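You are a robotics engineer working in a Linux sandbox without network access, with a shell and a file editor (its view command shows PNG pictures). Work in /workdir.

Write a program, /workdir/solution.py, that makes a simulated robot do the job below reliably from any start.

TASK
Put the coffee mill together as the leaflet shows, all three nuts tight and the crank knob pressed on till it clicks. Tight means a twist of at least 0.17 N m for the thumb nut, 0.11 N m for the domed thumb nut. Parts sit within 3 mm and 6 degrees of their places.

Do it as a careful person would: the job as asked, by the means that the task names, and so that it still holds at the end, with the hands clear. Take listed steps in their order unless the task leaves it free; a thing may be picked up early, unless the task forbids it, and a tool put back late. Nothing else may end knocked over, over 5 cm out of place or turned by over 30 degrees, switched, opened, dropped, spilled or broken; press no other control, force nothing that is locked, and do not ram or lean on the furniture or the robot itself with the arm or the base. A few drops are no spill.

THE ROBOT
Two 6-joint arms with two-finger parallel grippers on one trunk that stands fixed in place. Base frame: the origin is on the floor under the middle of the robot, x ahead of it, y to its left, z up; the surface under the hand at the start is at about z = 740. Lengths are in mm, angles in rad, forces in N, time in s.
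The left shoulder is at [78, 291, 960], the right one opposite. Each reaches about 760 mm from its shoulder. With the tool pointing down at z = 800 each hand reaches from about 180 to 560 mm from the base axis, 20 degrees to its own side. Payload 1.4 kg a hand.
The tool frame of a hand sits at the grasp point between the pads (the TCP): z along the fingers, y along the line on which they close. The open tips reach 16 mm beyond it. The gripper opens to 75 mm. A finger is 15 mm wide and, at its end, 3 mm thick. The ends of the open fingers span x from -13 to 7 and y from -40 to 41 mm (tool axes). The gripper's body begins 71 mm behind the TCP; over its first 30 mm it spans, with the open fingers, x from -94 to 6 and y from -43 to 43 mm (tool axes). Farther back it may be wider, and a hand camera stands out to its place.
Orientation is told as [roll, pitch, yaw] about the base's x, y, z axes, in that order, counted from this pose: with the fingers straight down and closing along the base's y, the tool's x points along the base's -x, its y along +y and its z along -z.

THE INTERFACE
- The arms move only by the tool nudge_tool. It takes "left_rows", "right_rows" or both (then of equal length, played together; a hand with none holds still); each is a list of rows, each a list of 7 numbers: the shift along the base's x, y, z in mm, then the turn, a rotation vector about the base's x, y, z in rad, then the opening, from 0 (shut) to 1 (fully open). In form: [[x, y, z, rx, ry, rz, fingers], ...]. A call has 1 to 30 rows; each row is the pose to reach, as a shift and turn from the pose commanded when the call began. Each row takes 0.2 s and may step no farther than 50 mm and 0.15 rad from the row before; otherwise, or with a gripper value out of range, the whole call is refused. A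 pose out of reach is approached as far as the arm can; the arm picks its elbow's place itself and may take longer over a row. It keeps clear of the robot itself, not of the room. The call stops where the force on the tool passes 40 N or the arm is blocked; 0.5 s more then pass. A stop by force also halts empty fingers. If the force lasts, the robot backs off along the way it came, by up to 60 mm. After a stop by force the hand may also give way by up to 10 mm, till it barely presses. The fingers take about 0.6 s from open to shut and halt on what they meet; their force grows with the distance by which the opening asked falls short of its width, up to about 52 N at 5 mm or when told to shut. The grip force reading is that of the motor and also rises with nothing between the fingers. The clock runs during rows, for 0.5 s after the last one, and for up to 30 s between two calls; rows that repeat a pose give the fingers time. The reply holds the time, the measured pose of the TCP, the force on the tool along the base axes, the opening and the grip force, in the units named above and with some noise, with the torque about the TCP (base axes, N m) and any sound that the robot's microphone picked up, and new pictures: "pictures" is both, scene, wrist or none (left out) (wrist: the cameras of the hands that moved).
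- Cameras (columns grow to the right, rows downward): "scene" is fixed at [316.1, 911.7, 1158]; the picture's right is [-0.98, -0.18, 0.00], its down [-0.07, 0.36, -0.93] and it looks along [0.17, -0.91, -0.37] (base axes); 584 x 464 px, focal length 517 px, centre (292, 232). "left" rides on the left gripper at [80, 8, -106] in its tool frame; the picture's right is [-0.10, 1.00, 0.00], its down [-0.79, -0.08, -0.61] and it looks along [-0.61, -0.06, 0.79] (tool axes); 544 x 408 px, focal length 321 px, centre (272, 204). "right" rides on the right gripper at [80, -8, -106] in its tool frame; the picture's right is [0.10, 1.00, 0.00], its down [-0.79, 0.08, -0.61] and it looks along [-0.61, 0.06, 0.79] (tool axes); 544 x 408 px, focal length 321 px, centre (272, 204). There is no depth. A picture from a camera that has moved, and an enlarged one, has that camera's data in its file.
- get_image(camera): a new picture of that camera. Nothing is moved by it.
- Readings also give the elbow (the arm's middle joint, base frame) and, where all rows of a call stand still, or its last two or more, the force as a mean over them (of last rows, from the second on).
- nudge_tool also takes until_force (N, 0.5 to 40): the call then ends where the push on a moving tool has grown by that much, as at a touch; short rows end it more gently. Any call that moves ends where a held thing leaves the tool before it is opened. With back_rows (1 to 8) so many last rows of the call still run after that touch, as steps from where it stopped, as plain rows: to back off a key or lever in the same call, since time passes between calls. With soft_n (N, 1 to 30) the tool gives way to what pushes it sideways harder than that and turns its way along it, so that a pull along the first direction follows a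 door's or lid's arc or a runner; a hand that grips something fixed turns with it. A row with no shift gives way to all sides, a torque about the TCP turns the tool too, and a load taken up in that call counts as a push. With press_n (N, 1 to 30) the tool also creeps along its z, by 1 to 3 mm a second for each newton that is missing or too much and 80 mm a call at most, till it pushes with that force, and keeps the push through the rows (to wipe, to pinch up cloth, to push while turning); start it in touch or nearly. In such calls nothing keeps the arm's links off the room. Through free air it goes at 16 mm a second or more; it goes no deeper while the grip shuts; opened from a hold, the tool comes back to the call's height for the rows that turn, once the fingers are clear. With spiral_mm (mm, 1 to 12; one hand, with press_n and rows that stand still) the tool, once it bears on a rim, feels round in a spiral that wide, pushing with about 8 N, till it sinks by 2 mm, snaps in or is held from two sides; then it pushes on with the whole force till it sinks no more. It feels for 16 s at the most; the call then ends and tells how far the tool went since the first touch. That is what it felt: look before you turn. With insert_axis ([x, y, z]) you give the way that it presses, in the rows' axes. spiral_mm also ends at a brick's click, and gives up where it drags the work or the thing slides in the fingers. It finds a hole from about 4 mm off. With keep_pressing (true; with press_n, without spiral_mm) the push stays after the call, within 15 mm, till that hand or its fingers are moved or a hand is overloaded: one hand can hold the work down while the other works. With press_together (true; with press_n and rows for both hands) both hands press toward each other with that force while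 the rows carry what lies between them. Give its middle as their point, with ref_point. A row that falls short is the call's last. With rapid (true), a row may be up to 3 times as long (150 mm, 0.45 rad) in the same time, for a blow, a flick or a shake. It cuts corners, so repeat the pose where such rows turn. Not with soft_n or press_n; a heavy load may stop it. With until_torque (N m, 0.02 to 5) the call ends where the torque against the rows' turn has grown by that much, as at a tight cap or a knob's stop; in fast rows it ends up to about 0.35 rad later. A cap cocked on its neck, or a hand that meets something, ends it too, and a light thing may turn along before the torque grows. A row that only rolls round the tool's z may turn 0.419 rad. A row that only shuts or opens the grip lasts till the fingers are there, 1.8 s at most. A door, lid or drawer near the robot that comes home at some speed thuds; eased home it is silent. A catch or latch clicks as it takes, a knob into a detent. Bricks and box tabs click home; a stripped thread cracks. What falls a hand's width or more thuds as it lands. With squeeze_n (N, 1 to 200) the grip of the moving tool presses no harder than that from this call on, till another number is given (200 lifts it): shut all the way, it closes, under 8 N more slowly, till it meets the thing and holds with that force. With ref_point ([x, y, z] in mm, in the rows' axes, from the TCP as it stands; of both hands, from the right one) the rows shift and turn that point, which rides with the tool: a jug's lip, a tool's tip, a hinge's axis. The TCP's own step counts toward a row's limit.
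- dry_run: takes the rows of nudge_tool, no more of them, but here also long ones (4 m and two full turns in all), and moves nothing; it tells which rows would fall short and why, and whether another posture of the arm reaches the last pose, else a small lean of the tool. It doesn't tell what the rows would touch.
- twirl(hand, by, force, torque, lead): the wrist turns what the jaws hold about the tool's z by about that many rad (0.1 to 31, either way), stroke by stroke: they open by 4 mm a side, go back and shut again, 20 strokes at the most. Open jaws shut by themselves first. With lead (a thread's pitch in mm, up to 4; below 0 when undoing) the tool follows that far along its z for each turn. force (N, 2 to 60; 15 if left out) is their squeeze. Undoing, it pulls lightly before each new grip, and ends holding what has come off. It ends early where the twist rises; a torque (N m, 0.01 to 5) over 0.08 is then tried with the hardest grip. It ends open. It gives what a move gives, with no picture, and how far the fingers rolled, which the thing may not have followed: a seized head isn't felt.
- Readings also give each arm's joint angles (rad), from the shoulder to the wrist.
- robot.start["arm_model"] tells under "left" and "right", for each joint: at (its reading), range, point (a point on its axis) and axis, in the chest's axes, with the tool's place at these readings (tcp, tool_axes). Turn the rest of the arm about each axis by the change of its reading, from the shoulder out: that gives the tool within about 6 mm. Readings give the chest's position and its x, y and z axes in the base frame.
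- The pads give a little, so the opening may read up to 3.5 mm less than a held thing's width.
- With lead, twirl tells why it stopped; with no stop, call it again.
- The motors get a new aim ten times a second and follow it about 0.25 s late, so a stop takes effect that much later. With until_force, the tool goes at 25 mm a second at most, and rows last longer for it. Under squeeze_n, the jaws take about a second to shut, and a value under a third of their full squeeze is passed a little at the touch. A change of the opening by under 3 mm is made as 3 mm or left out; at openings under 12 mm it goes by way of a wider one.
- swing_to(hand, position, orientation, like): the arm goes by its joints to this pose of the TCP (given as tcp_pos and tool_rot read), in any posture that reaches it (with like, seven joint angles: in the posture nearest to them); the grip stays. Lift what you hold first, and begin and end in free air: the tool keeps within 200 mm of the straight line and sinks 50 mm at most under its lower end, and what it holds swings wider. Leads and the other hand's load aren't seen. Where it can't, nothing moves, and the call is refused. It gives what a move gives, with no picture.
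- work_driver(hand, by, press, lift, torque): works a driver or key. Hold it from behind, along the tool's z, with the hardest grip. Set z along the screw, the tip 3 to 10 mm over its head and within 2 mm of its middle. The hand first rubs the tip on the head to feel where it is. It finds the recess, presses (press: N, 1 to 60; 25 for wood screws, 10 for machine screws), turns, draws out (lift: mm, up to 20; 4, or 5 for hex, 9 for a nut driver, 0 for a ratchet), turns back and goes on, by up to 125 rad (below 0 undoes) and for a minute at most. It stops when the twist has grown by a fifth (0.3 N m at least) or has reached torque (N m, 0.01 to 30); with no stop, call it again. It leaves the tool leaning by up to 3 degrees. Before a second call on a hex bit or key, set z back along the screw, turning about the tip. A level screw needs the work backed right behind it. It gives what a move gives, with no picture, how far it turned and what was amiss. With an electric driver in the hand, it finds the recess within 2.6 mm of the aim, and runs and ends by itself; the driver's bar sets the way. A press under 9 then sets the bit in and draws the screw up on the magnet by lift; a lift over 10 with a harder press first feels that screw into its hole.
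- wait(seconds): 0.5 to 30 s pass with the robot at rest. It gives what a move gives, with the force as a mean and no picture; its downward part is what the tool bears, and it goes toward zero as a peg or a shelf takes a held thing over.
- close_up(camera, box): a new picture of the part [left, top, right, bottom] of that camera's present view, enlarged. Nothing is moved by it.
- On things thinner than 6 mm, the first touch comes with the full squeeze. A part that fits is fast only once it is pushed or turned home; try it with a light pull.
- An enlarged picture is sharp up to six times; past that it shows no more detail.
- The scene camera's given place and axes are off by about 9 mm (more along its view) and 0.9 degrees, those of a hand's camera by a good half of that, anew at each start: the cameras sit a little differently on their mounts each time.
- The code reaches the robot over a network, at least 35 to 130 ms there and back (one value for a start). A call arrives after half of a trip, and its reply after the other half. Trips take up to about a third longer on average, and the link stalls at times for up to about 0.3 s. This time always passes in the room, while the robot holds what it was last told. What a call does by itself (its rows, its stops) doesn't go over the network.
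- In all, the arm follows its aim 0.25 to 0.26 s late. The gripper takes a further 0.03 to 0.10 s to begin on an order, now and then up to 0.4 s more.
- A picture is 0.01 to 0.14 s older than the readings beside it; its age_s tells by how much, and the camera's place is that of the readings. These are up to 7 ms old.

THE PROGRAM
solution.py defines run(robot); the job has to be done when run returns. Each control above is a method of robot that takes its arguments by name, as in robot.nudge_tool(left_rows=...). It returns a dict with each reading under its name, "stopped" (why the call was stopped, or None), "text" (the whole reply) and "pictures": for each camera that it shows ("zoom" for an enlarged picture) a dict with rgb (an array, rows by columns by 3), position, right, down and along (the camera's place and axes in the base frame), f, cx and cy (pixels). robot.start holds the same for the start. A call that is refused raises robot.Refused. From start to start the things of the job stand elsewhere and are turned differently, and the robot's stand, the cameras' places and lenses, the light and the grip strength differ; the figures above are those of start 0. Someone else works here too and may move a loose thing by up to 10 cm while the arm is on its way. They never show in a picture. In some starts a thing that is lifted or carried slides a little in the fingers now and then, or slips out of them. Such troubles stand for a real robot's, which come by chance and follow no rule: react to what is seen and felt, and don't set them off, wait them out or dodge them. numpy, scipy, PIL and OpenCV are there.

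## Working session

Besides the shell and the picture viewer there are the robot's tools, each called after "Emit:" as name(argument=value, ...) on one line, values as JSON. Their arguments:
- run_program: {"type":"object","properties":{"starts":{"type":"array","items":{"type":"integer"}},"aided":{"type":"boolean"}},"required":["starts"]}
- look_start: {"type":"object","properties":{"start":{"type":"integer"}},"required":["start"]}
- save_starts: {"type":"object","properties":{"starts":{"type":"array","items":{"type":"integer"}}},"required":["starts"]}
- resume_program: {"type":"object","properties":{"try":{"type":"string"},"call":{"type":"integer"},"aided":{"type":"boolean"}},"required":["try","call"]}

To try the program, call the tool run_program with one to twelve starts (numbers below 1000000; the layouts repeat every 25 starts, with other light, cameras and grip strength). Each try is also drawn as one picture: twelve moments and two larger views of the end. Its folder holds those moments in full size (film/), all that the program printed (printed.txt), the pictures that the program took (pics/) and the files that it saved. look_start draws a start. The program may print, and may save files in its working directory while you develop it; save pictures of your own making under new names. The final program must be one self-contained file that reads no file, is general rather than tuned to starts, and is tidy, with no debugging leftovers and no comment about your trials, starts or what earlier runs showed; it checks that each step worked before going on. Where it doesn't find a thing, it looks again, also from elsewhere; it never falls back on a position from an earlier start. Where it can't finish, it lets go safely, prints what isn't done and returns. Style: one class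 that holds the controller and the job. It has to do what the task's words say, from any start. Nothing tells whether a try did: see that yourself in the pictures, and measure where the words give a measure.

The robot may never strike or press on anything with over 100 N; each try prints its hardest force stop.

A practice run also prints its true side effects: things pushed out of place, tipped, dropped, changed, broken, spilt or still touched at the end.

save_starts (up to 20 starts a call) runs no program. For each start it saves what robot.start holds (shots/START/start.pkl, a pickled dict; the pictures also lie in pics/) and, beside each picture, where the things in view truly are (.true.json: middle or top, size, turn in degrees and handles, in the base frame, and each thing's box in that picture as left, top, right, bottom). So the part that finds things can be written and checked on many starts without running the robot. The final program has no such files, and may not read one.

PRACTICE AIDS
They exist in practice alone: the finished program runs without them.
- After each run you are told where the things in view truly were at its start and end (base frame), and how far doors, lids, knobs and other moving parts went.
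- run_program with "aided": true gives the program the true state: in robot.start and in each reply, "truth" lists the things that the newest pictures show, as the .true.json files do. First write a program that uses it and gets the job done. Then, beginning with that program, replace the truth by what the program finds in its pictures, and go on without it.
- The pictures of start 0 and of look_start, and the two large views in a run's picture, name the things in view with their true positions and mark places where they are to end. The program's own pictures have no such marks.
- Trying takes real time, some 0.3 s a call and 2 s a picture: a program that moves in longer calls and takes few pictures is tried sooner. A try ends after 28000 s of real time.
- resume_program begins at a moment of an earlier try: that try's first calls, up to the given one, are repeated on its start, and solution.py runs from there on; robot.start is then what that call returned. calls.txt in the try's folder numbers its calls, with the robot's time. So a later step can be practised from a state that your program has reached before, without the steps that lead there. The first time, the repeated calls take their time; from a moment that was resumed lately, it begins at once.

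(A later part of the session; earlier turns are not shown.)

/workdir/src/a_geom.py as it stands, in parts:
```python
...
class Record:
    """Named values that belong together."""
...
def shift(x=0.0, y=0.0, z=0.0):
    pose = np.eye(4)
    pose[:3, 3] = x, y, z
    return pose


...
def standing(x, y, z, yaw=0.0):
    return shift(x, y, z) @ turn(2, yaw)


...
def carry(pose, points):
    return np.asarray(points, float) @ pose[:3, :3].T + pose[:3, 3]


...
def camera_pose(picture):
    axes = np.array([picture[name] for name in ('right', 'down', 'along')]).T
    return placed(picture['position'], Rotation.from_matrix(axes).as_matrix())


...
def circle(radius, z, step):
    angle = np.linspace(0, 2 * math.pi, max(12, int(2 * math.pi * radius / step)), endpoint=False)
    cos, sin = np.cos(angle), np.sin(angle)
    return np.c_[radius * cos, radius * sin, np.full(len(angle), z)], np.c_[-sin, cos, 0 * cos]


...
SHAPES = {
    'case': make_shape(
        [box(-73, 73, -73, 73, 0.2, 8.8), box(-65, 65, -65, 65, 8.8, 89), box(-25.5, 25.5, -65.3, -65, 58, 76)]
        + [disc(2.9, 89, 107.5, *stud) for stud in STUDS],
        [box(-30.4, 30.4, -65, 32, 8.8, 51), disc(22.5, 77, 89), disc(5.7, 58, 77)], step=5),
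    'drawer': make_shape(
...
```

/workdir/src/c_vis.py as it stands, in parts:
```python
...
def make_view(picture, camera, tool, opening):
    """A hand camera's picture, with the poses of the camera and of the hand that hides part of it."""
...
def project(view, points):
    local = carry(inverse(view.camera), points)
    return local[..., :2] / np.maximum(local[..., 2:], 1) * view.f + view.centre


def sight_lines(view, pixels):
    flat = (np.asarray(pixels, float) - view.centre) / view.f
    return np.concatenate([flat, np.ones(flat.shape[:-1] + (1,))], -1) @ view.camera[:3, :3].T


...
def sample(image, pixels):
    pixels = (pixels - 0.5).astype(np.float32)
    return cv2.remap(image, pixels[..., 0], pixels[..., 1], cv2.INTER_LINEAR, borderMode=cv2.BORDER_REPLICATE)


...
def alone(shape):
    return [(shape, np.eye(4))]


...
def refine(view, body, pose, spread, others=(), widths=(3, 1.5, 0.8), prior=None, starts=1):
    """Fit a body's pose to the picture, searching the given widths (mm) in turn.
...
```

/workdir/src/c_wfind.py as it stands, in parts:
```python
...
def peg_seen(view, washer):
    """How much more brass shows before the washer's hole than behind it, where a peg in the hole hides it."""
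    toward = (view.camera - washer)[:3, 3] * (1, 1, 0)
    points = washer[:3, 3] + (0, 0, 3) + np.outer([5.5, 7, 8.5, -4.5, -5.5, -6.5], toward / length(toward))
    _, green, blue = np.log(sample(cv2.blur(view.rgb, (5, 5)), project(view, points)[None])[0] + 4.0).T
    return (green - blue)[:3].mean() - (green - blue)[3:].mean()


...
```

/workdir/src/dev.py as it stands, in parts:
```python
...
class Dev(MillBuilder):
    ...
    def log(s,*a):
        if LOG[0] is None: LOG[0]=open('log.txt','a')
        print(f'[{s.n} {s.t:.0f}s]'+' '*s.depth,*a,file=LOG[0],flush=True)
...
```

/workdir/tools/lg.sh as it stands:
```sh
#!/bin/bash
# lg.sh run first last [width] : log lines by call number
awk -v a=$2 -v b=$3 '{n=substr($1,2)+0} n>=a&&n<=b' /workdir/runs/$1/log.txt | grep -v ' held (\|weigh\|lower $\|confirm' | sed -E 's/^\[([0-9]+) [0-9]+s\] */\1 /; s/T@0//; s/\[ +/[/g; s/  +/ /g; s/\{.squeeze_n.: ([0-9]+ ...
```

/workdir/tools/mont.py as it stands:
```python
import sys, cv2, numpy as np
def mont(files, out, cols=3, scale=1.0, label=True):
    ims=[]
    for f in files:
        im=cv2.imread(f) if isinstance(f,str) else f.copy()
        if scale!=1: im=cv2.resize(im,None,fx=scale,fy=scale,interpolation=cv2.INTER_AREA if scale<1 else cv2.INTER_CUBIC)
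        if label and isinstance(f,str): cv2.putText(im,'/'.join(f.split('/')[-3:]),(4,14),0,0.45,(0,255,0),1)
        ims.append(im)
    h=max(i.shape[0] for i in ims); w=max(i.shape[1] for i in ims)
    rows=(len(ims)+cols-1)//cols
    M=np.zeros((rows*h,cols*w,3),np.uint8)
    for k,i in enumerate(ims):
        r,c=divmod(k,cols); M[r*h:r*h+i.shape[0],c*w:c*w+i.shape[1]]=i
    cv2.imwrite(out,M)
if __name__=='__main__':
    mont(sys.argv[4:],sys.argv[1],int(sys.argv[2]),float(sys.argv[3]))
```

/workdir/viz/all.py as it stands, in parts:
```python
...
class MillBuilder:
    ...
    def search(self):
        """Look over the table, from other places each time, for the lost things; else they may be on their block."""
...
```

Emit:
resume_program(try="052_start196", call=587, aided=true)

```text
start 196: the program ran to its end; ended at 2400 s after 810 calls; force stops 0; side effects: none; picture: runs/053_start196/film.png
truly, at the start (base frame, mm): coffee mill case middle [485.0, 165.0, 794.0], turned -90.0 degrees; mill drawer middle [326.0, 191.0, 763.0], turned 84.0 degrees; grinding ring middle [612.0, 108.0, 752.0], turned -59.0 degrees; spindle middle [591.0, -65.0, 813.0], turned -70.0 degrees; hopper middle [554.0, 359.0, 760.0], turned -45.0 degrees; hopper lid middle [397.0, 366.0, 751.0], turned -67.0 degrees; bush middle [321.0, 59.0, 745.0], turned -94.0 degrees; setting wheel middle [385.0, -6.0, 744.0], turned 80.0 degrees; crank middle [294.0, 312.0, 750.0], turned 100.0 degrees; washer middle [542.0, -83.0, 774.0], turned -70.0 degrees; thumb nut middle [291.0, 4.0, 752.0], turned 106.0 degrees; thumb nut middle [597.0, 167.0, 752.0], turned 6.0 degrees; domed thumb nut middle [395.0, 50.0, 751.0], turned 73.0 degrees; crank knob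 middle [431.0, -68.0, 757.0], turned -16.0 degrees; bamboo peg middle [365.0, -155.0, 790.0], turned -90.0 degrees; bamboo peg middle [365.0, -199.0, 790.0], turned -90.0 degrees
truly, at the end (base frame, mm): coffee mill case middle [400.0, 170.0, 794.0], turned -109.0 degrees; mill drawer middle [370.0, 181.0, 773.0], turned -109.0 degrees; spindle middle [400.0, 170.0, 865.0], turned -4.0 degrees; hopper middle [399.0, 170.0, 850.0], turned -109.0 degrees; hopper lid middle [400.0, 170.0, 875.0], turned -101.0 degrees; bush middle [400.0, 170.0, 891.0], turned -58.0 degrees; setting wheel middle [400.0, 169.0, 901.0], turned 123.0 degrees; crank middle [397.0, 127.0, 909.0], turned -94.0 degrees; washer middle [534.0, -24.0, 741.0], turned 94.0 degrees; thumb nut middle [432.0, 104.0, 846.0], turned 109.0 degrees; thumb nut middle [368.0, 236.0, 846.0], turned -5.0 degrees; domed thumb nut middle [395.0, 50.0, 751.0], turned 73.0 degrees; crank knob middle [431.0, -68.0, 757.0], turned -16.0 degrees; bamboo rail middle [315.0, -405.0, 751.0], turned -90.0 degrees; bamboo rail middle [373.0, -405.0, 751.0], turned -90.0 degrees; bamboo peg middle [365.0, -199.0, 790.0], turned -90.0 degrees
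washer: the washer does not go on
washer: the washer does not go on
washer: the washer does not go on
washer: the washer does not go on
washer: the fingers missed the washer
washer: the fingers missed the washer
washer: something has been moved
washer: the fingers missed the washer
washer: the fingers missed the washer
washer: neither hand can take the washer to its seat
washer: the washer is not where it was
washer: the washer is not where it was
washer: the fingers missed the washer
washer: neither hand can take the washer to its seat
Traceback (most recent call last):
  File "solution.py", line 2732, in run
    s.attempt(k,s.finish_part); s.attempt(s.things['dome'],s.finish_part)
    ~~~~~~~~~^^^^^^^^^^^^^^^^^
  File "solution.py", line 2673, in attempt
    return super().attempt(thing,logged)
           ~~~~~~~~~~~~~~~^^^^^^^^^^^^^^
  File "solution.py", line 2521, in attempt
    raise Setback(f'the {thing.name} could not be dealt with')
<run_path>.Setback: the washer could not be dealt with
```

```bash
cd /workdir; tools/lg.sh 053_start196 587 760 150 | grep -v "see . case" | head -130
```

```text
588 ===== washer cpu 1
588 pick right washer (530,-87,786 y4 p41)
593 see r washer 0.99/331 (528.2,-89.3,773.5 y-71.3 t-0.6,-0.1) (541,-84,773 y-72 t0)
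595 arrive 7 [2.2 -2.7 0.6]
595 straddle 
596 see r washer 0.94/359 (526.6,-89.2,773.8 y-71.3 t-1.4,-0.4) (541,-84,773 y-72 t0)
597 grip r 8 18.8 (523,-91,786 y4 p41)
598 grip r 200 18.4 (523,-91,786 y4 p41)
601 see r washer* 0.90/246 (528.4,-88.9,820.2 y-71.3 t-2.1,1.0) (543,-83,817 y-71 t1)
602 see r washer* 0.90/255 (527.0,-89.1,820.4 y-71.3 t-1.9,1.0) (543,-83,817 y-71 t1)
603 see r washer* 0.91/257 (526.8,-89.1,820.5 y-71.3 t-1.9,1.0) (543,-83,817 y-71 t1)
603 set_down (528.2,-89.3,773.5 y-71.3 t0.0,0.0)
605 see r washer* 0.92/243 (528.9,-89.7,813.8 y-71.1 t-0.3,0.2) (546,-84,812 y-71 t1)
606 see r block 0.83/614 (579.3,-73.6,741.1 y-72.7 t-0.4,-0.0) T@606
607 arrive 10 [3.4 -3.7 -0.9]
608 touch_down -> True
608 let_go (525,-88,785 y4 p40)
612 see r washer 0.99/327 (531.0,-86.4,775.3 y-71.3 t-0.7,-0.1) (544,-81,773 y-71 t0)
612 ===== washer cpu 4
612 pick right washer (526,-87,788 y4 p42)
615 see r washer 1.00/323 (531.6,-86.8,775.5 y-71.3 t-1.0,-0.2) (544,-81,773 y-71 t0)
617 arrive 6 [2.8 -3.1 -0.8]
617 straddle 
618 see r washer 0.97/353 (529.8,-87.5,774.2 y-71.3 t-1.5,-0.4) (544,-81,773 y-71 t0)
619 grip r 8 19.2 (526,-87,788 y4 p41)
620 grip r 200 18.4 (526,-87,788 y4 p41)
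623 see r washer* 0.96/292 (530.1,-88.1,819.2 y-71.5 t-2.8,-0.1) (547,-82,815 y-71 t2)
624 see r washer* 0.96/293 (529.3,-88.2,819.4 y-71.5 t-2.7,0.0) (547,-82,815 y-71 t2)
625 see r washer* 0.96/289 (528.7,-88.2,819.7 y-71.5 t-2.5,-0.1) (547,-82,815 y-71 t2)
625 set_down (531.6,-86.8,775.5 y-71.3 t0.0,0.0)
627 see r washer* 0.91/281 (533.0,-86.0,813.9 y-71.2 t0.9,-1.5) (550,-80,812 y-71 t2)
628 see r block 0.84/561 (579.1,-73.4,740.8 y-72.7 t-0.3,-0.2) T@628
629 arrive 11 [2.7 -2.1 0.3]
630 touch_down -> True
630 let_go (525,-88,788 y4 p40)
634 see r washer 1.00/322 (531.1,-87.5,775.2 y-71.3 t-0.7,-0.2) (544,-83,773 y-71 t0)
634 ===== washer cpu 7
634 pick right washer (526,-88,788 y4 p42)
637 see r washer 0.99/322 (532.0,-88.1,775.7 y-71.3 t-1.1,-0.1) (544,-83,773 y-71 t0)
639 arrive 7 [0.9 1.3 -0.3]
639 straddle 
640 see r washer 0.96/353 (529.4,-88.2,773.9 y-71.3 t-1.5,-0.3) (544,-83,773 y-71 t0)
641 grip r 8 18.8 (527,-89,789 y4 p41)
642 grip r 200 18.0 (527,-89,789 y4 p41)
645 see r washer* 0.97/293 (529.6,-88.5,817.1 y-71.4 t-1.6,0.6) (544,-83,814 y-71 t1)
646 see r washer* 0.96/293 (529.2,-88.5,817.1 y-71.4 t-1.5,0.6) (544,-83,814 y-71 t1)
647 see r washer* 0.96/295 (529.3,-88.5,817.2 y-71.4 t-1.5,0.6) (544,-83,814 y-71 t1)
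647 set_down (532.0,-88.1,775.7 y-71.3 t0.0,0.0)
649 see r washer* 0.96/296 (532.7,-87.4,816.3 y-71.2 t-0.4,-0.0) (548,-82,815 y-71 t1)
650 see r block 0.93/570 (578.4,-73.6,741.2 y-72.8 t-0.2,0.2) T@650
651 arrive 11 [1.9 -3.3 -0.7]
652 touch_down -> True
652 let_go (523,-89,789 y4 p40)
656 see r washer 0.99/324 (526.6,-88.3,775.4 y-71.3 t-0.7,-0.1) (539,-83,773 y-70 t0)
656 ===== washer cpu 11
656 pick right washer (522,-89,788 y4 p42)
659 see r washer 0.99/321 (527.4,-88.2,775.3 y-71.3 t-1.0,-0.2) (539,-83,773 y-70 t0)
661 arrive 6 [2.1 -2.6 -0.8]
661 straddle 
662 see r washer 0.95/354 (524.7,-88.1,773.9 y-71.3 t-1.5,-0.4) (539,-83,773 y-70 t0)
663 grip r 8 18.8 (522,-90,788 y4 p41)
664 grip r 200 18.4 (522,-89,788 y4 p41)
667 see r washer* 0.96/275 (524.7,-88.4,817.3 y-71.2 t-1.8,1.3) (539,-82,814 y-70 t2)
669 see r washer* 0.96/278 (396.6,171.7,956.1 y-11.2 t0.0,-0.1) (401,175,955 y-10 t2)
671 see r spindle 0.82/968 (394.1,167.5,801.9 y-102.5 t0.8,0.3) (400,170,800 y-11 t0)
671 slide_on [-1. 0.3 0. ] (396,171,969 y64 p39)
[2.8 -0.1 1.3][-2.9 1.7 -2.5][-3.1 -0.5 -8.3]677 slide_on -> True
[-1.8 0.1 -1.2]678 lower -> True
679 see r washer* 0.98/245 (392.5,164.5,918.9 y-12.8 t1.3,-0.0) (399,168,917 y-12 t2)
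679 threaded -> False
681 see r washer* 0.96/309 (393.3,162.6,954.7 y-12.9 t2.0,-1.2) (401,167,952 y-12 t2)
683 see r spindle 0.83/987 (390.5,167.0,801.9 y-102.7 t1.2,0.3) (399,169,800 y-11 t1)
683 slide_on [1. -0.3 -0. ] (394,163,967 y62 p39)
[-2. -0.9 -3.3][-1.8 -0.6 -5.8][-1.7 -0.4 -6. ][1.4 -0.6 -6.8][0.6 -0.3 -9.6]691 slide_on -> True
691 lower -> True
692 see r washer* 0.99/247 (392.5,163.3,921.3 y-12.6 t0.0,1.5) (399,168,917 y-12 t3)
692 threaded -> False
694 see r washer* 0.96/280 (393.7,164.5,954.2 y-12.5 t0.2,1.2) (400,169,952 y-12 t3)
696 see r spindle 0.86/974 (392.7,166.9,801.7 y-102.8 t0.9,0.4) (399,169,800 y-12 t1)
696 slide_on [-1. 0.3 0. ] (394,165,967 y62 p38)
[2.1 -1.2 1.5][-1.8 2.4 1.9][-2.7 0.6 -8. ]702 slide_on -> True
[-1.2 2.4 1.2]703 lower -> True
704 see r washer* 0.96/241 (392.8,166.2,920.6 y-13.1 t0.9,-0.0) (399,171,917 y-12 t2)
704 threaded -> False
706 see r washer* 0.95/296 (393.9,164.5,953.1 y-13.0 t0.6,-0.1) (400,168,951 y-12 t2)
708 see r spindle 0.86/986 (391.1,167.3,801.8 y-101.9 t0.9,0.4) (399,170,800 y-11 t1)
708 slide_on [1. -0.3 -0. ] (394,164,966 y62 p39)
[-1.7 3.4 0.2][3. 1.6 0.8][3.5 3. 2.2]714 slide_on -> False
716 see r washer* 0.94/300 (393.3,166.4,955.9 y-11.7 t0.1,-0.3) (398,170,954 y-11 t1)
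718 see r spindle 0.84/975 (393.0,167.3,802.1 y-102.2 t1.0,0.4) (399,170,800 y-11 t0)
718 slide_on [-1. 0.3 0. ] (393,166,969 y63 p40)
[0.5 -1. -2.7][0.5 -1.1 -3.5][0.6 -1. -5.3][-2.3 0.5 -7.9][-2.2 0.5 -12.9]726 slide_on -> True
726 lower -> True
727 see r washer* 0.99/233 (392.7,167.5,918.9 y-12.5 t1.3,0.2) (400,171,916 y-12 t3)
727 threaded -> False
729 see r washer* 0.96/296 (394.2,164.5,959.4 y-12.5 t1.9,-1.1) (401,170,957 y-11 t2)
731 see r spindle 0.82/977 (392.1,167.2,801.8 y-102.8 t0.9,0.8) (399,171,800 y-11 t0)
731 slide_on [1. -0.3 -0. ] (396,165,972 y62 p39)
[-3.2 1.8 2.5][1.3 0.6 0.2][0.6 0.9 -2.4]737 slide_on -> True
[-0.9 -0.9 0.8]738 lower -> True
739 see r washer* 0.97/266 (392.1,164.4,920.4 y-12.4 t-0.5,2.0) (399,170,917 y-11 t3)
739 threaded -> False
741 see r washer* 0.95/291 (393.8,165.9,954.7 y-12.5 t-0.2,1.4) (401,171,952 y-12 t3)
743 see r spindle 0.84/969 (392.6,167.2,801.7 y-102.1 t0.5,0.1) (399,170,800 y-11 t1)
743 slide_on [-1. 0.3 0. ] (394,167,967 y62 p38)
[2.5 -1.1 2.3][1.4 1.6 2.6][-2.4 3.6 3. ][-2.9 3.7 0.1]750 slide_on -> False
752 see r washer* 0.96/316 (392.6,160.3,944.7 y-12.4 t1.3,0.2) (400,166,942 y-11 t2)
754 see r spindle 0.85/1029 (391.9,167.9,802.0 y-101.5 t0.9,0.4) (399,171,800 y-10 t0)
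754 slide_on [1. -0.3 -0. ] (394,162,959 y62 p39)
[-3.2 1.5 0.8][1.8 -0. 0.6][4.8 4.4 2.6]760 slide_on -> False
```

```bash
cd /workdir && grep -h -A3 "lower -> True" runs/05[123]_start*/log.txt | grep -c threaded; for d in runs/05[123]_start*; do awk -v d=$(basename $d) '/slide_on \[/{p=$NF} /see . washer\*/{n=substr($1,2); t=$0; sub(/.*T@0/,"",t)} /== washer/{w=1} /== dome/{w=0} w&&/threaded/{print d,n,p,$NF,t}' $d/log.txt; done | awk '$4=="False"||$3>"p30"' | cut -c1-80 | head -50; python tools/mont.py /tmp/m.png 3 0.8 runs/053_start196/v0679_washer.jpg runs/053_start196/v0692_washer.jpg runs/053_start196/v0727_washer.jpg
```

```text
299
051_start163 630 p33) True (402,155,919 y-42 t2)
052_start177 760 p34) True (386,149,919 y-28 t2)
052_start182 611 p12) False (321,43,919 y-48 t1)
052_start183 608 p24) False (370,87,917 y-33 t1)
052_start183 620 p24) False (370,86,917 y-32 t2)
052_start183 633 p24) False (370,86,917 y-32 t2)
052_start184 660 p32) True (370,132,920 y-32 t2)
052_start191 658 p35) False (396,141,920 y-35 t1)
052_start191 672 p34) True (396,142,920 y-35 t2)
052_start196 731 p55) False (408,167,911 y-82 t29)
052_start196 745 p56) False (409,168,911 y-83 t28)
052_start196 758 p57) False (409,169,910 y-82 t29)
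052_start196 784 p58) False (409,168,910 y-84 t33)
053_start196 679 p39) False (399,168,917 y-12 t2)
053_start196 692 p39) False (399,168,917 y-12 t3)
053_start196 704 p38) False (399,171,917 y-12 t2)
053_start196 727 p40) False (400,171,916 y-12 t3)
053_start196 739 p39) False (399,170,917 y-11 t3)
053_start196 816 p38) False (400,169,921 y4 t2)
053_start196 970 p39) False (399,171,920 y-81 t1)
053_start196 985 p40) False (400,169,920 y-79 t1)
053_start196 997 p39) False (401,170,920 y-80 t2)
053_start196 1010 p39) False (399,170,920 y-79 t1)
053_start196 1033 p39) False (400,170,920 y-81 t2)
053_start196 1069 p39) False (400,170,920 y-82 t1)
053_start196 1122 p39) False (399,171,920 y-65 t3)
053_start196 1178 p38) False (400,169,920 y-62 t2)
```

View /tmp/m.png

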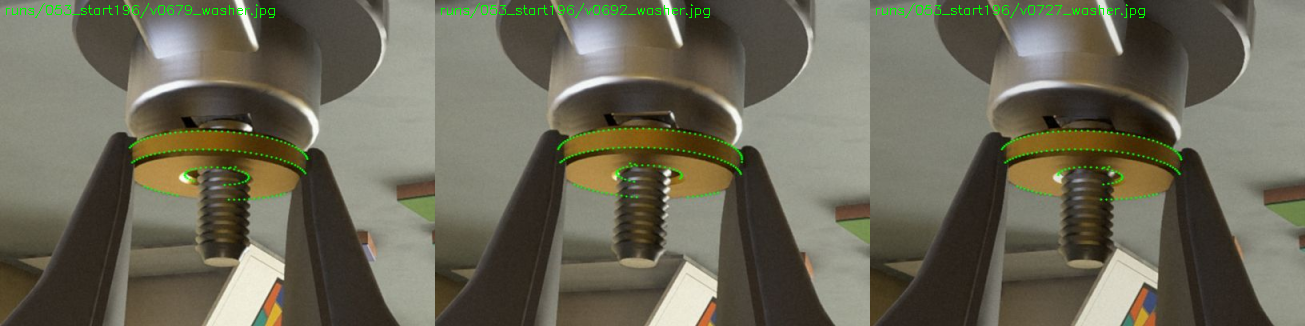

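```bash
cd /workdir && cat > tools/peg.py <<'E'
import sys,re,glob,json,os
exec(open('/workdir/src/a_geom.py').read()+open('/workdir/src/b_arm.py').read()+open('/workdir/src/c_vis.py').read()+open('/workdir/src/c_wfind.py').read())
import pickle
Q=re.compile(r'T@\d+\(([-\d]+),([-\d]+),([-\d]+) y(-?\d+) t(\d+)\)')
ev=[]
for f in sorted(glob.glob('runs/04[6-9]_start*/log.txt')+glob.glob('runs/05[0-9]_start*/log.txt')):
    L=open(f).read().split('\n'); sp=None
    for i,l in enumerate(L):
        if re.search(r'see . spindle ',l) and Q.search(l): sp=np.array(Q.search(l).groups(),float)
        if re.search(r'see . washer\*',l) and i+1<len(L) and 'threaded' in L[i+1] and Q.search(l):
            t=np.array(Q.search(l).groups(),float); n=int(l[1:].split()[0])
            ev.append((os.path.dirname(f),n,np.hypot(*(t-sp)[:2]),t[2],t[4],'True' in L[i+1],float(l.split('* ')[1].split('/')[0])))
print(len(ev)); 
for e in ev:
    if e[2]>3 or e[3]>923 or e[4]>8: print(e)
pickle.dump(ev,open('viz/pegev.pkl','wb'))
d,n=ev[0][:2]; print(d,n,[x for x in os.listdir(d+'/pics')][:0], len(os.listdir(d+'/pics')), sorted(os.listdir(d+'/pics'))[-6:])
E
python tools/peg.py; grep -c "close_up\|get_image" runs/053_start196/calls.txt; ls runs/053_start196/pics | head -5; cat runs/052_start183/pics/$(ls runs/052_start183/pics | grep zoom.json | tail -2 | head -1)
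```

```text
44
('runs/052_start196', 731, np.float64(9.486832980505138), np.float64(911.0), np.float64(29.0), False, 0.82)
('runs/052_start196', 745, np.float64(11.180339887498949), np.float64(911.0), np.float64(28.0), False, 0.74)
('runs/052_start196', 758, np.float64(11.045361017187261), np.float64(910.0), np.float64(29.0), False, 0.81)
('runs/052_start196', 784, np.float64(11.180339887498949), np.float64(910.0), np.float64(33.0), False, 0.79)
runs/051_start153 604 [] 372 ['835_zoom.json', '835_zoom.png', '836_zoom.json', '836_zoom.png', '839_zoom.json', '839_zoom.png']
378
1000_zoom.json
1000_zoom.png
1003_left.json
1003_left.png
1004_zoom.json
{"position": [378.4, 168.8, 1055.5], "right": [0.9794, -0.1852, 0.0797], "down": [-0.1535, -0.4287, 0.8904], "along": [-0.1308, -0.8843, -0.4483], "f": 526.2, "cx": 254.0, "cy": 334.3, "age_s": 0.035}
```

```bash
cd /workdir && cat > tools/peg2.py <<'E'
import sys,re,glob,json,os,pickle
exec(open('/workdir/src/a_geom.py').read()+open('/workdir/src/b_arm.py').read()+open('/workdir/src/c_vis.py').read()+open('/workdir/src/c_wfind.py').read())
ev=pickle.load(open('viz/pegev.pkl','rb')); out=[]
def load(d,n):
    ref=cv2.imread(f'{d}/v{n:04d}_washer.jpg').astype(float)
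    c=[(np.abs(cv2.imread(f)-ref).mean(),f) for k in range(n-2,n+4) for f in glob.glob(f'{d}/pics/{k:03d}_zoom.png')]
    if not c or min(c)[0]>6: return None
    f=min(c)[1]; p=json.load(open(f[:-3]+'json')); p['rgb']=cv2.imread(f)[...,::-1].copy(); cam=camera_pose(p)
    g=(ref[...,1]>200)&(ref[...,0]<110)&(ref[...,2]<110); ys,xs=np.nonzero(g)
    if len(xs)<20: return None
    v=make_view(p,cam,cam@shift(z=-900),18); mid=np.array([(xs.min()+xs.max())/2,(ys.min()+ys.max())/2]); dist=p['f']*20/(xs.max()-xs.min())
    pose=shift(*(cam[:3,3]+sight_lines(v,mid)*dist-(0,0,1.5)))
    fit=refine(v,alone(SHAPES['washer']),pose,(3,3,3,.06,.06,.001),(),(1.5,.8),starts=24)
    return v,fit
for e in ev:
    d,n=e[:2]; L=open(d+'/log.txt').read().split('\n')
    hov=[int(l[1:].split()[0]) for l in L if 'washer*' in l and int(l[1:].split()[0])<n][-1]
    for k,lab in((n,int(e[2]<3)),(hov,0)):
        r=load(d,k)
        if r and r[1].support>.6: out.append((d[5:],k,lab,r[0].rgb,r[0].camera,r[0].f,r[0].centre,r[1].pose))
pickle.dump(out,open('viz/pegdata.pkl','wb')); print(len(out),sum(o[2] for o in out))
E
python tools/peg2.py; cat > tools/peg3.py <<'E'
import pickle
exec(open('/workdir/src/a_geom.py').read()+open('/workdir/src/b_arm.py').read()+open('/workdir/src/c_vis.py').read()+open('/workdir/src/c_wfind.py').read())
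np.set_printoptions(precision=2,suppress=True,linewidth=190)
def new(view,washer):
    facing=standing(*washer[:3,3],math.atan2(*(view.camera-washer)[1::-1,3]))
    def odd(depths):
        points=carry(facing,[[(x,y,3) for x in depths] for y in (-5,-1.5,0,1.5,5)])
        logs=np.log(sample(cv2.blur(view.rgb,(3,3)),project(view,points))+4.0)
        return np.minimum(*[np.linalg.norm(logs[1:4]-logs[side],axis=2).mean() for side in (0,4)])
    return odd(np.linspace(-7,-4.5,6)),odd(np.linspace(5,7.5,6))
R=[]
for d,k,lab,rgb,cam,f,c,pose in pickle.load(open('viz/pegdata.pkl','rb')):
    v=Record(rgb=rgb,camera=cam,f=f,centre=c); R.append((lab,peg_seen(v,pose),*new(v,pose)))
R=np.array(R)
for lab in(1,0):
    a=R[R[:,0]==lab]; print(lab); print(np.sort(a[:,1])); print(np.sort(a[:,2])); print(np.sort(a[:,2]-a[:,3]))
E
python tools/peg3.py
```

```text
0 0Traceback (most recent call last):
  File "/workdir/tools/peg3.py", line 16, in <module>
    a=R[R[:,0]==lab]; print(lab); print(np.sort(a[:,1])); print(np.sort(a[:,2])); print(np.sort(a[:,2]-a[:,3]))
        ~^^^^^
IndexError: too many indices for array: array is 1-dimensional, but 2 were indexed
```

```bash
cd /workdir && ls runs/052_start183/pics | grep zoom.png | awk -F_ '$1>595&&$1<640' | tr '\n' ' '; ls runs/052_start183/v06[0-3]*washer* | tr '\n' ' '; python -c "
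import cv2,numpy as np,glob
a=cv2.imread('runs/052_start183/v0608_washer.jpg'); print(a.shape)
for f in glob.glob('runs/052_start183/pics/6[01]?_zoom.png'):
    b=cv2.imread(f); print(f,b.shape,np.abs(a*1.0-b).mean())
"
```

```text
596_zoom.png 597_zoom.png 598_zoom.png 601_zoom.png 602_zoom.png 609_zoom.png 611_zoom.png 612_zoom.png 613_zoom.png 629_zoom.png 630_zoom.png 631_zoom.png 635_zoom.png 638_zoom.png runs/052_start183/v0608_washer.jpg runs/052_start183/v0610_washer.jpg runs/052_start183/v0620_washer.jpg runs/052_start183/v0622_washer.jpg runs/052_start183/v0633_washer.jpg runs/052_start183/v0635_washer.jpg (408, 544, 3)
runs/052_start183/pics/602_zoom.png (408, 544, 3) 70.90767823673588
runs/052_start183/pics/612_zoom.png (408, 544, 3) 58.790714508842754
runs/052_start183/pics/613_zoom.png (408, 544, 3) 59.98945267445213
runs/052_start183/pics/611_zoom.png (408, 544, 3) 65.4200082300077
runs/052_start183/pics/609_zoom.png (408, 544, 3) 75.60201304786621
runs/052_start183/pics/601_zoom.png (408, 544, 3) 71.35533959294501
```

```bash
cd /workdir && sed -i 's/for k in range(n-2,n+4)/for k in range(n-2,n+45)/' tools/peg2.py && time python tools/peg2.py && python tools/peg3.py
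```

```text
2 0
1
[]
[]
[]
0
[-0.15 -0.09]
[0.05 0.45]
[-0.18  0.3 ]
real	0m20.686s
user	0m16.177s
sys	0m3.332s
```

```bash
cd /workdir && grep -c close_up runs/052_start183/calls.txt; ls runs/052_start183/pics | grep -c zoom.png; grep close_up runs/052_start183/calls.txt | awk '{print $1}' | head -30 | tr '\n' ' '; echo; ls runs/052_start183/pics | grep zoom.png | head -30 | tr '\n' ' '; python -c "
import cv2,numpy as np,glob
a=cv2.imread('runs/052_start183/v0608_washer.jpg')
print(sorted((round(np.abs(a*1.0-cv2.imread(f)).mean(),1),f) for f in glob.glob('runs/052_start183/pics/*_zoom.png'))[:3])
"
```

```text
164
164
27 34 36 37 44 53 54 55 58 59 60 66 67 68 71 78 80 86 88 89 90 93 100 102 103 115 116 120 129 132 
035_zoom.png 043_zoom.png 046_zoom.png 047_zoom.png 056_zoom.png 066_zoom.png 067_zoom.png 068_zoom.png 073_zoom.png 074_zoom.png 075_zoom.png 082_zoom.png 083_zoom.png 084_zoom.png 088_zoom.png 096_zoom.png 098_zoom.png 105_zoom.png 107_zoom.png 108_zoom.png 109_zoom.png 113_zoom.png 121_zoom.png 123_zoom.png 124_zoom.png 137_zoom.png 138_zoom.png 143_zoom.png 153_zoom.png 156_zoom.png Traceback (most recent call last):
  File "<string>", line 4, in <module>
    print(sorted((round(np.abs(a*1.0-cv2.imread(f)).mean(),1),f) for f in glob.glob('runs/052_start183/pics/*_zoom.png'))[:3])
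          ~~~~~~^^^^^^^^^^^^^^^^^^^^^^^^^^^^^^^^^^^^^^^^^^^^^^^^^^^^^^^^^^^^^^^^^^^^^^^^^^^^^^^^^^^^^^^^^^^^^^^^^^^^^^^^^
  File "<string>", line 4, in <genexpr>
    print(sorted((round(np.abs(a*1.0-cv2.imread(f)).mean(),1),f) for f in glob.glob('runs/052_start183/pics/*_zoom.png'))[:3])
                               ~~~~~^~~~~~~~~~~~~~
ValueError: operands could not be broadcast together with shapes (408,544,3) (464,584,3) 
```

```bash
cd /workdir && python - <<'E'
s=open('tools/peg2.py').read()
a=s.index('    c=[(np.abs'); b=s.index('p=json.load')
s=s[:a]+'''    calls=[int(l.split()[0]) for l in open(d+'/calls.txt') if 'close_up' in l]; files=sorted(glob.glob(d+'/pics/*_zoom.png'),key=lambda f:int(os.path.basename(f).split('_')[0]))
    k=len(files)-len(calls); c=[(np.abs(cv2.imread(f)-ref).mean(),f) for m in (n,n-1) if m in calls for f in files[max(0,calls.index(m)+k):calls.index(m)+k+1] if cv2.imread(f).shape==ref.shape]
    if not c or min(c)[0]>8: print('miss',d,n,c); return None
    f=min(c)[1]; '''+s[b:]
open('tools/peg2.py','w').write(s)
E
python tools/peg2.py | tail -5 && python tools/peg3.py
```

```text
83 39
1
[-0.01 -0.    0.09  0.11  0.14  0.16  0.17  0.23  0.24  0.34  0.46  0.47  0.47  0.49  0.55  0.56  0.57  0.58  0.58  0.7   0.72  0.72  0.72  0.77  0.86  0.92  1.14  1.17  1.23  1.25  1.27
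  1.29  1.3   1.3   1.37  1.41  1.43  1.44  1.58]
[0.75 0.78 0.81 0.83 0.84 0.9  0.92 0.95 0.95 0.96 1.01 1.14 1.16 1.17 1.17 1.18 1.23 1.26 1.29 1.29 1.29 1.31 1.32 1.34 1.34 1.36 1.42 1.42 1.48 1.62 1.65 1.71 1.91 1.98 2.01 2.09 2.13
 2.18 2.3 ]
[-1.9  -0.72 -0.51 -0.51 -0.33 -0.32 -0.31 -0.23 -0.23 -0.21 -0.09 -0.04 -0.    0.    0.01  0.01  0.03  0.05  0.13  0.17  0.23  0.28  0.3   0.41  0.42  0.42  0.42  0.43  0.46  0.49  0.51
  0.51  0.58  0.58  0.66  0.76  0.77  0.83  0.91]
0
[-0.55 -0.47 -0.27 -0.16 -0.15 -0.08 -0.06 -0.06 -0.05 -0.04 -0.04 -0.    0.01  0.01  0.01  0.01  0.01  0.02  0.03  0.04  0.05  0.05  0.06  0.07  0.07  0.07  0.07  0.08  0.09  0.09  0.11
  0.11  0.11  0.13  0.15  0.17  0.19  0.2   0.27  0.31  0.36  0.4   0.42  0.5 ]
[0.02 0.03 0.03 0.03 0.03 0.03 0.03 0.03 0.04 0.04 0.04 0.04 0.04 0.04 0.04 0.04 0.05 0.05 0.05 0.05 0.05 0.05 0.05 0.06 0.06 0.06 0.06 0.07 0.07 0.07 0.1  0.11 0.15 0.16 0.34 0.43 0.52
 0.65 0.83 1.24 1.45 1.51 2.48 2.53]
[-1.42 -0.91 -0.89 -0.77 -0.66 -0.59 -0.47 -0.45 -0.41 -0.25 -0.18 -0.15 -0.09 -0.08 -0.07 -0.07 -0.05 -0.03 -0.02 -0.01 -0.01 -0.   -0.    0.    0.    0.    0.01  0.01  0.01  0.02  0.02
  0.02  0.02  0.02  0.03  0.04  0.05  0.09  0.22  0.82  1.14  1.25  2.38  2.39]
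```

```bash
cd /workdir && cat > tools/peg3.py <<'E'
import pickle
exec(open('/workdir/src/a_geom.py').read()+open('/workdir/src/b_arm.py').read()+open('/workdir/src/c_vis.py').read()+open('/workdir/src/c_wfind.py').read())
np.set_printoptions(precision=2,suppress=True,linewidth=190)
def new(view,washer,im):
    facing=standing(*washer[:3,3],math.atan2(*(view.camera-washer)[1::-1,3])); out=[]
    for line in ([(x,2.8) for x in np.linspace(-7,-4.5,6)],[(9.6,z) for z in (1,1.5,2)]):
        px=project(view,carry(facing,[[(x,y,z) for x,z in line] for y in (-4.7,-1.5,0,1.5,4.7)]))
        for p in px.reshape(-1,2): cv2.circle(im,(int(p[0]),int(p[1])),2,(0,255,0),-1)
        logs=np.log(sample(cv2.blur(view.rgb,(3,3)),px)+4.0)
        out+=[min(np.linalg.norm(logs[1:4]-logs[side],axis=2).mean() for side in (0,4)),(logs[1:4,:,1]-logs[1:4,:,2]).mean()]
    return out
R=[];I=[]
for d,k,lab,rgb,cam,f,c,pose in pickle.load(open('viz/pegdata.pkl','rb')):
    v=Record(rgb=rgb,camera=cam,f=f,centre=c); im=rgb[...,::-1].copy(); R.append((lab,*new(v,pose,im))); cv2.putText(im,f'{lab} '+str(np.array(R[-1][1:])),(5,40),0,1,(0,0,255),2); I.append(cv2.resize(im[:330,90:470],None,fx=.55,fy=.55))
R=np.array(R)
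for lab in(1,0):
    a=R[R[:,0]==lab]; print(lab); [print(np.sort(a[:,i])) for i in (1,3,4)]
sel=[i for i in np.argsort(-R[:,1]) if R[i,0]==0][:7]+[i for i in np.argsort(R[:,1]) if R[i,0]==1][:7]+[i for i in np.argsort(R[:,4]) if R[i,0]==1][:7]
cv2.imwrite('/tmp/m.png',np.vstack([np.hstack([I[i] for i in sel[j:j+7]]) for j in (0,7,14)]))
E
python tools/peg3.py
```

```text
1
[0.59 0.67 0.79 0.8  0.82 0.86 0.88 0.94 0.95 0.97 0.99 1.09 1.12 1.12 1.14 1.15 1.19 1.2  1.2  1.23 1.23 1.23 1.28 1.28 1.33 1.35 1.37 1.38 1.46 1.46 1.67 1.69 1.87 2.03 2.05 2.07 2.1
 2.13 2.45]
[0.16 0.17 0.24 0.24 0.27 0.27 0.29 0.31 0.32 0.4  0.4  0.41 0.43 0.44 0.46 0.46 0.47 0.49 0.5  0.5  0.54 0.55 0.56 0.57 0.59 0.62 0.62 0.64 0.65 0.68 0.69 0.69 0.76 0.76 0.79 0.81 0.84
 0.89 0.91]
[-0.03 -0.02 -0.    0.05  0.06  0.09  0.1   0.92  1.02  1.04  1.19  1.2   1.22  1.24  1.26  1.26  1.27  1.27  1.28  1.31  1.32  1.33  1.34  1.34  1.35  1.35  1.36  1.42  1.44  1.45  1.47
  1.47  1.5   1.52  1.55  1.55  1.56  1.58  1.62]
0
[0.01 0.01 0.01 0.01 0.01 0.01 0.02 0.03 0.03 0.03 0.03 0.04 0.04 0.05 0.06 0.07 0.09 0.1  0.1  0.1  0.1  0.1  0.1  0.11 0.12 0.12 0.13 0.15 0.16 0.22 0.22 0.32 0.34 0.46 0.51 0.61 0.72
 0.8  0.91 1.28 1.37 1.41 1.51 2.09]
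[0.18 0.21 0.21 0.22 0.22 0.23 0.23 0.24 0.27 0.3  0.33 0.37 0.38 0.42 0.46 0.47 0.47 0.52 0.54 0.6  0.65 0.66 0.67 0.7  0.72 0.72 0.74 0.74 0.76 0.77 0.78 0.78 0.79 0.79 0.8  0.8  0.81
 0.94 0.99 1.   1.06 1.13 1.22 1.44]
[0.1  0.31 0.37 0.58 0.92 1.14 1.21 1.22 1.24 1.24 1.24 1.24 1.25 1.26 1.27 1.28 1.29 1.29 1.29 1.3  1.3  1.31 1.32 1.32 1.32 1.33 1.33 1.33 1.33 1.34 1.38 1.39 1.45 1.45 1.48 1.49 1.51
 1.51 1.53 1.53 1.54 1.58 1.63 1.67]
```

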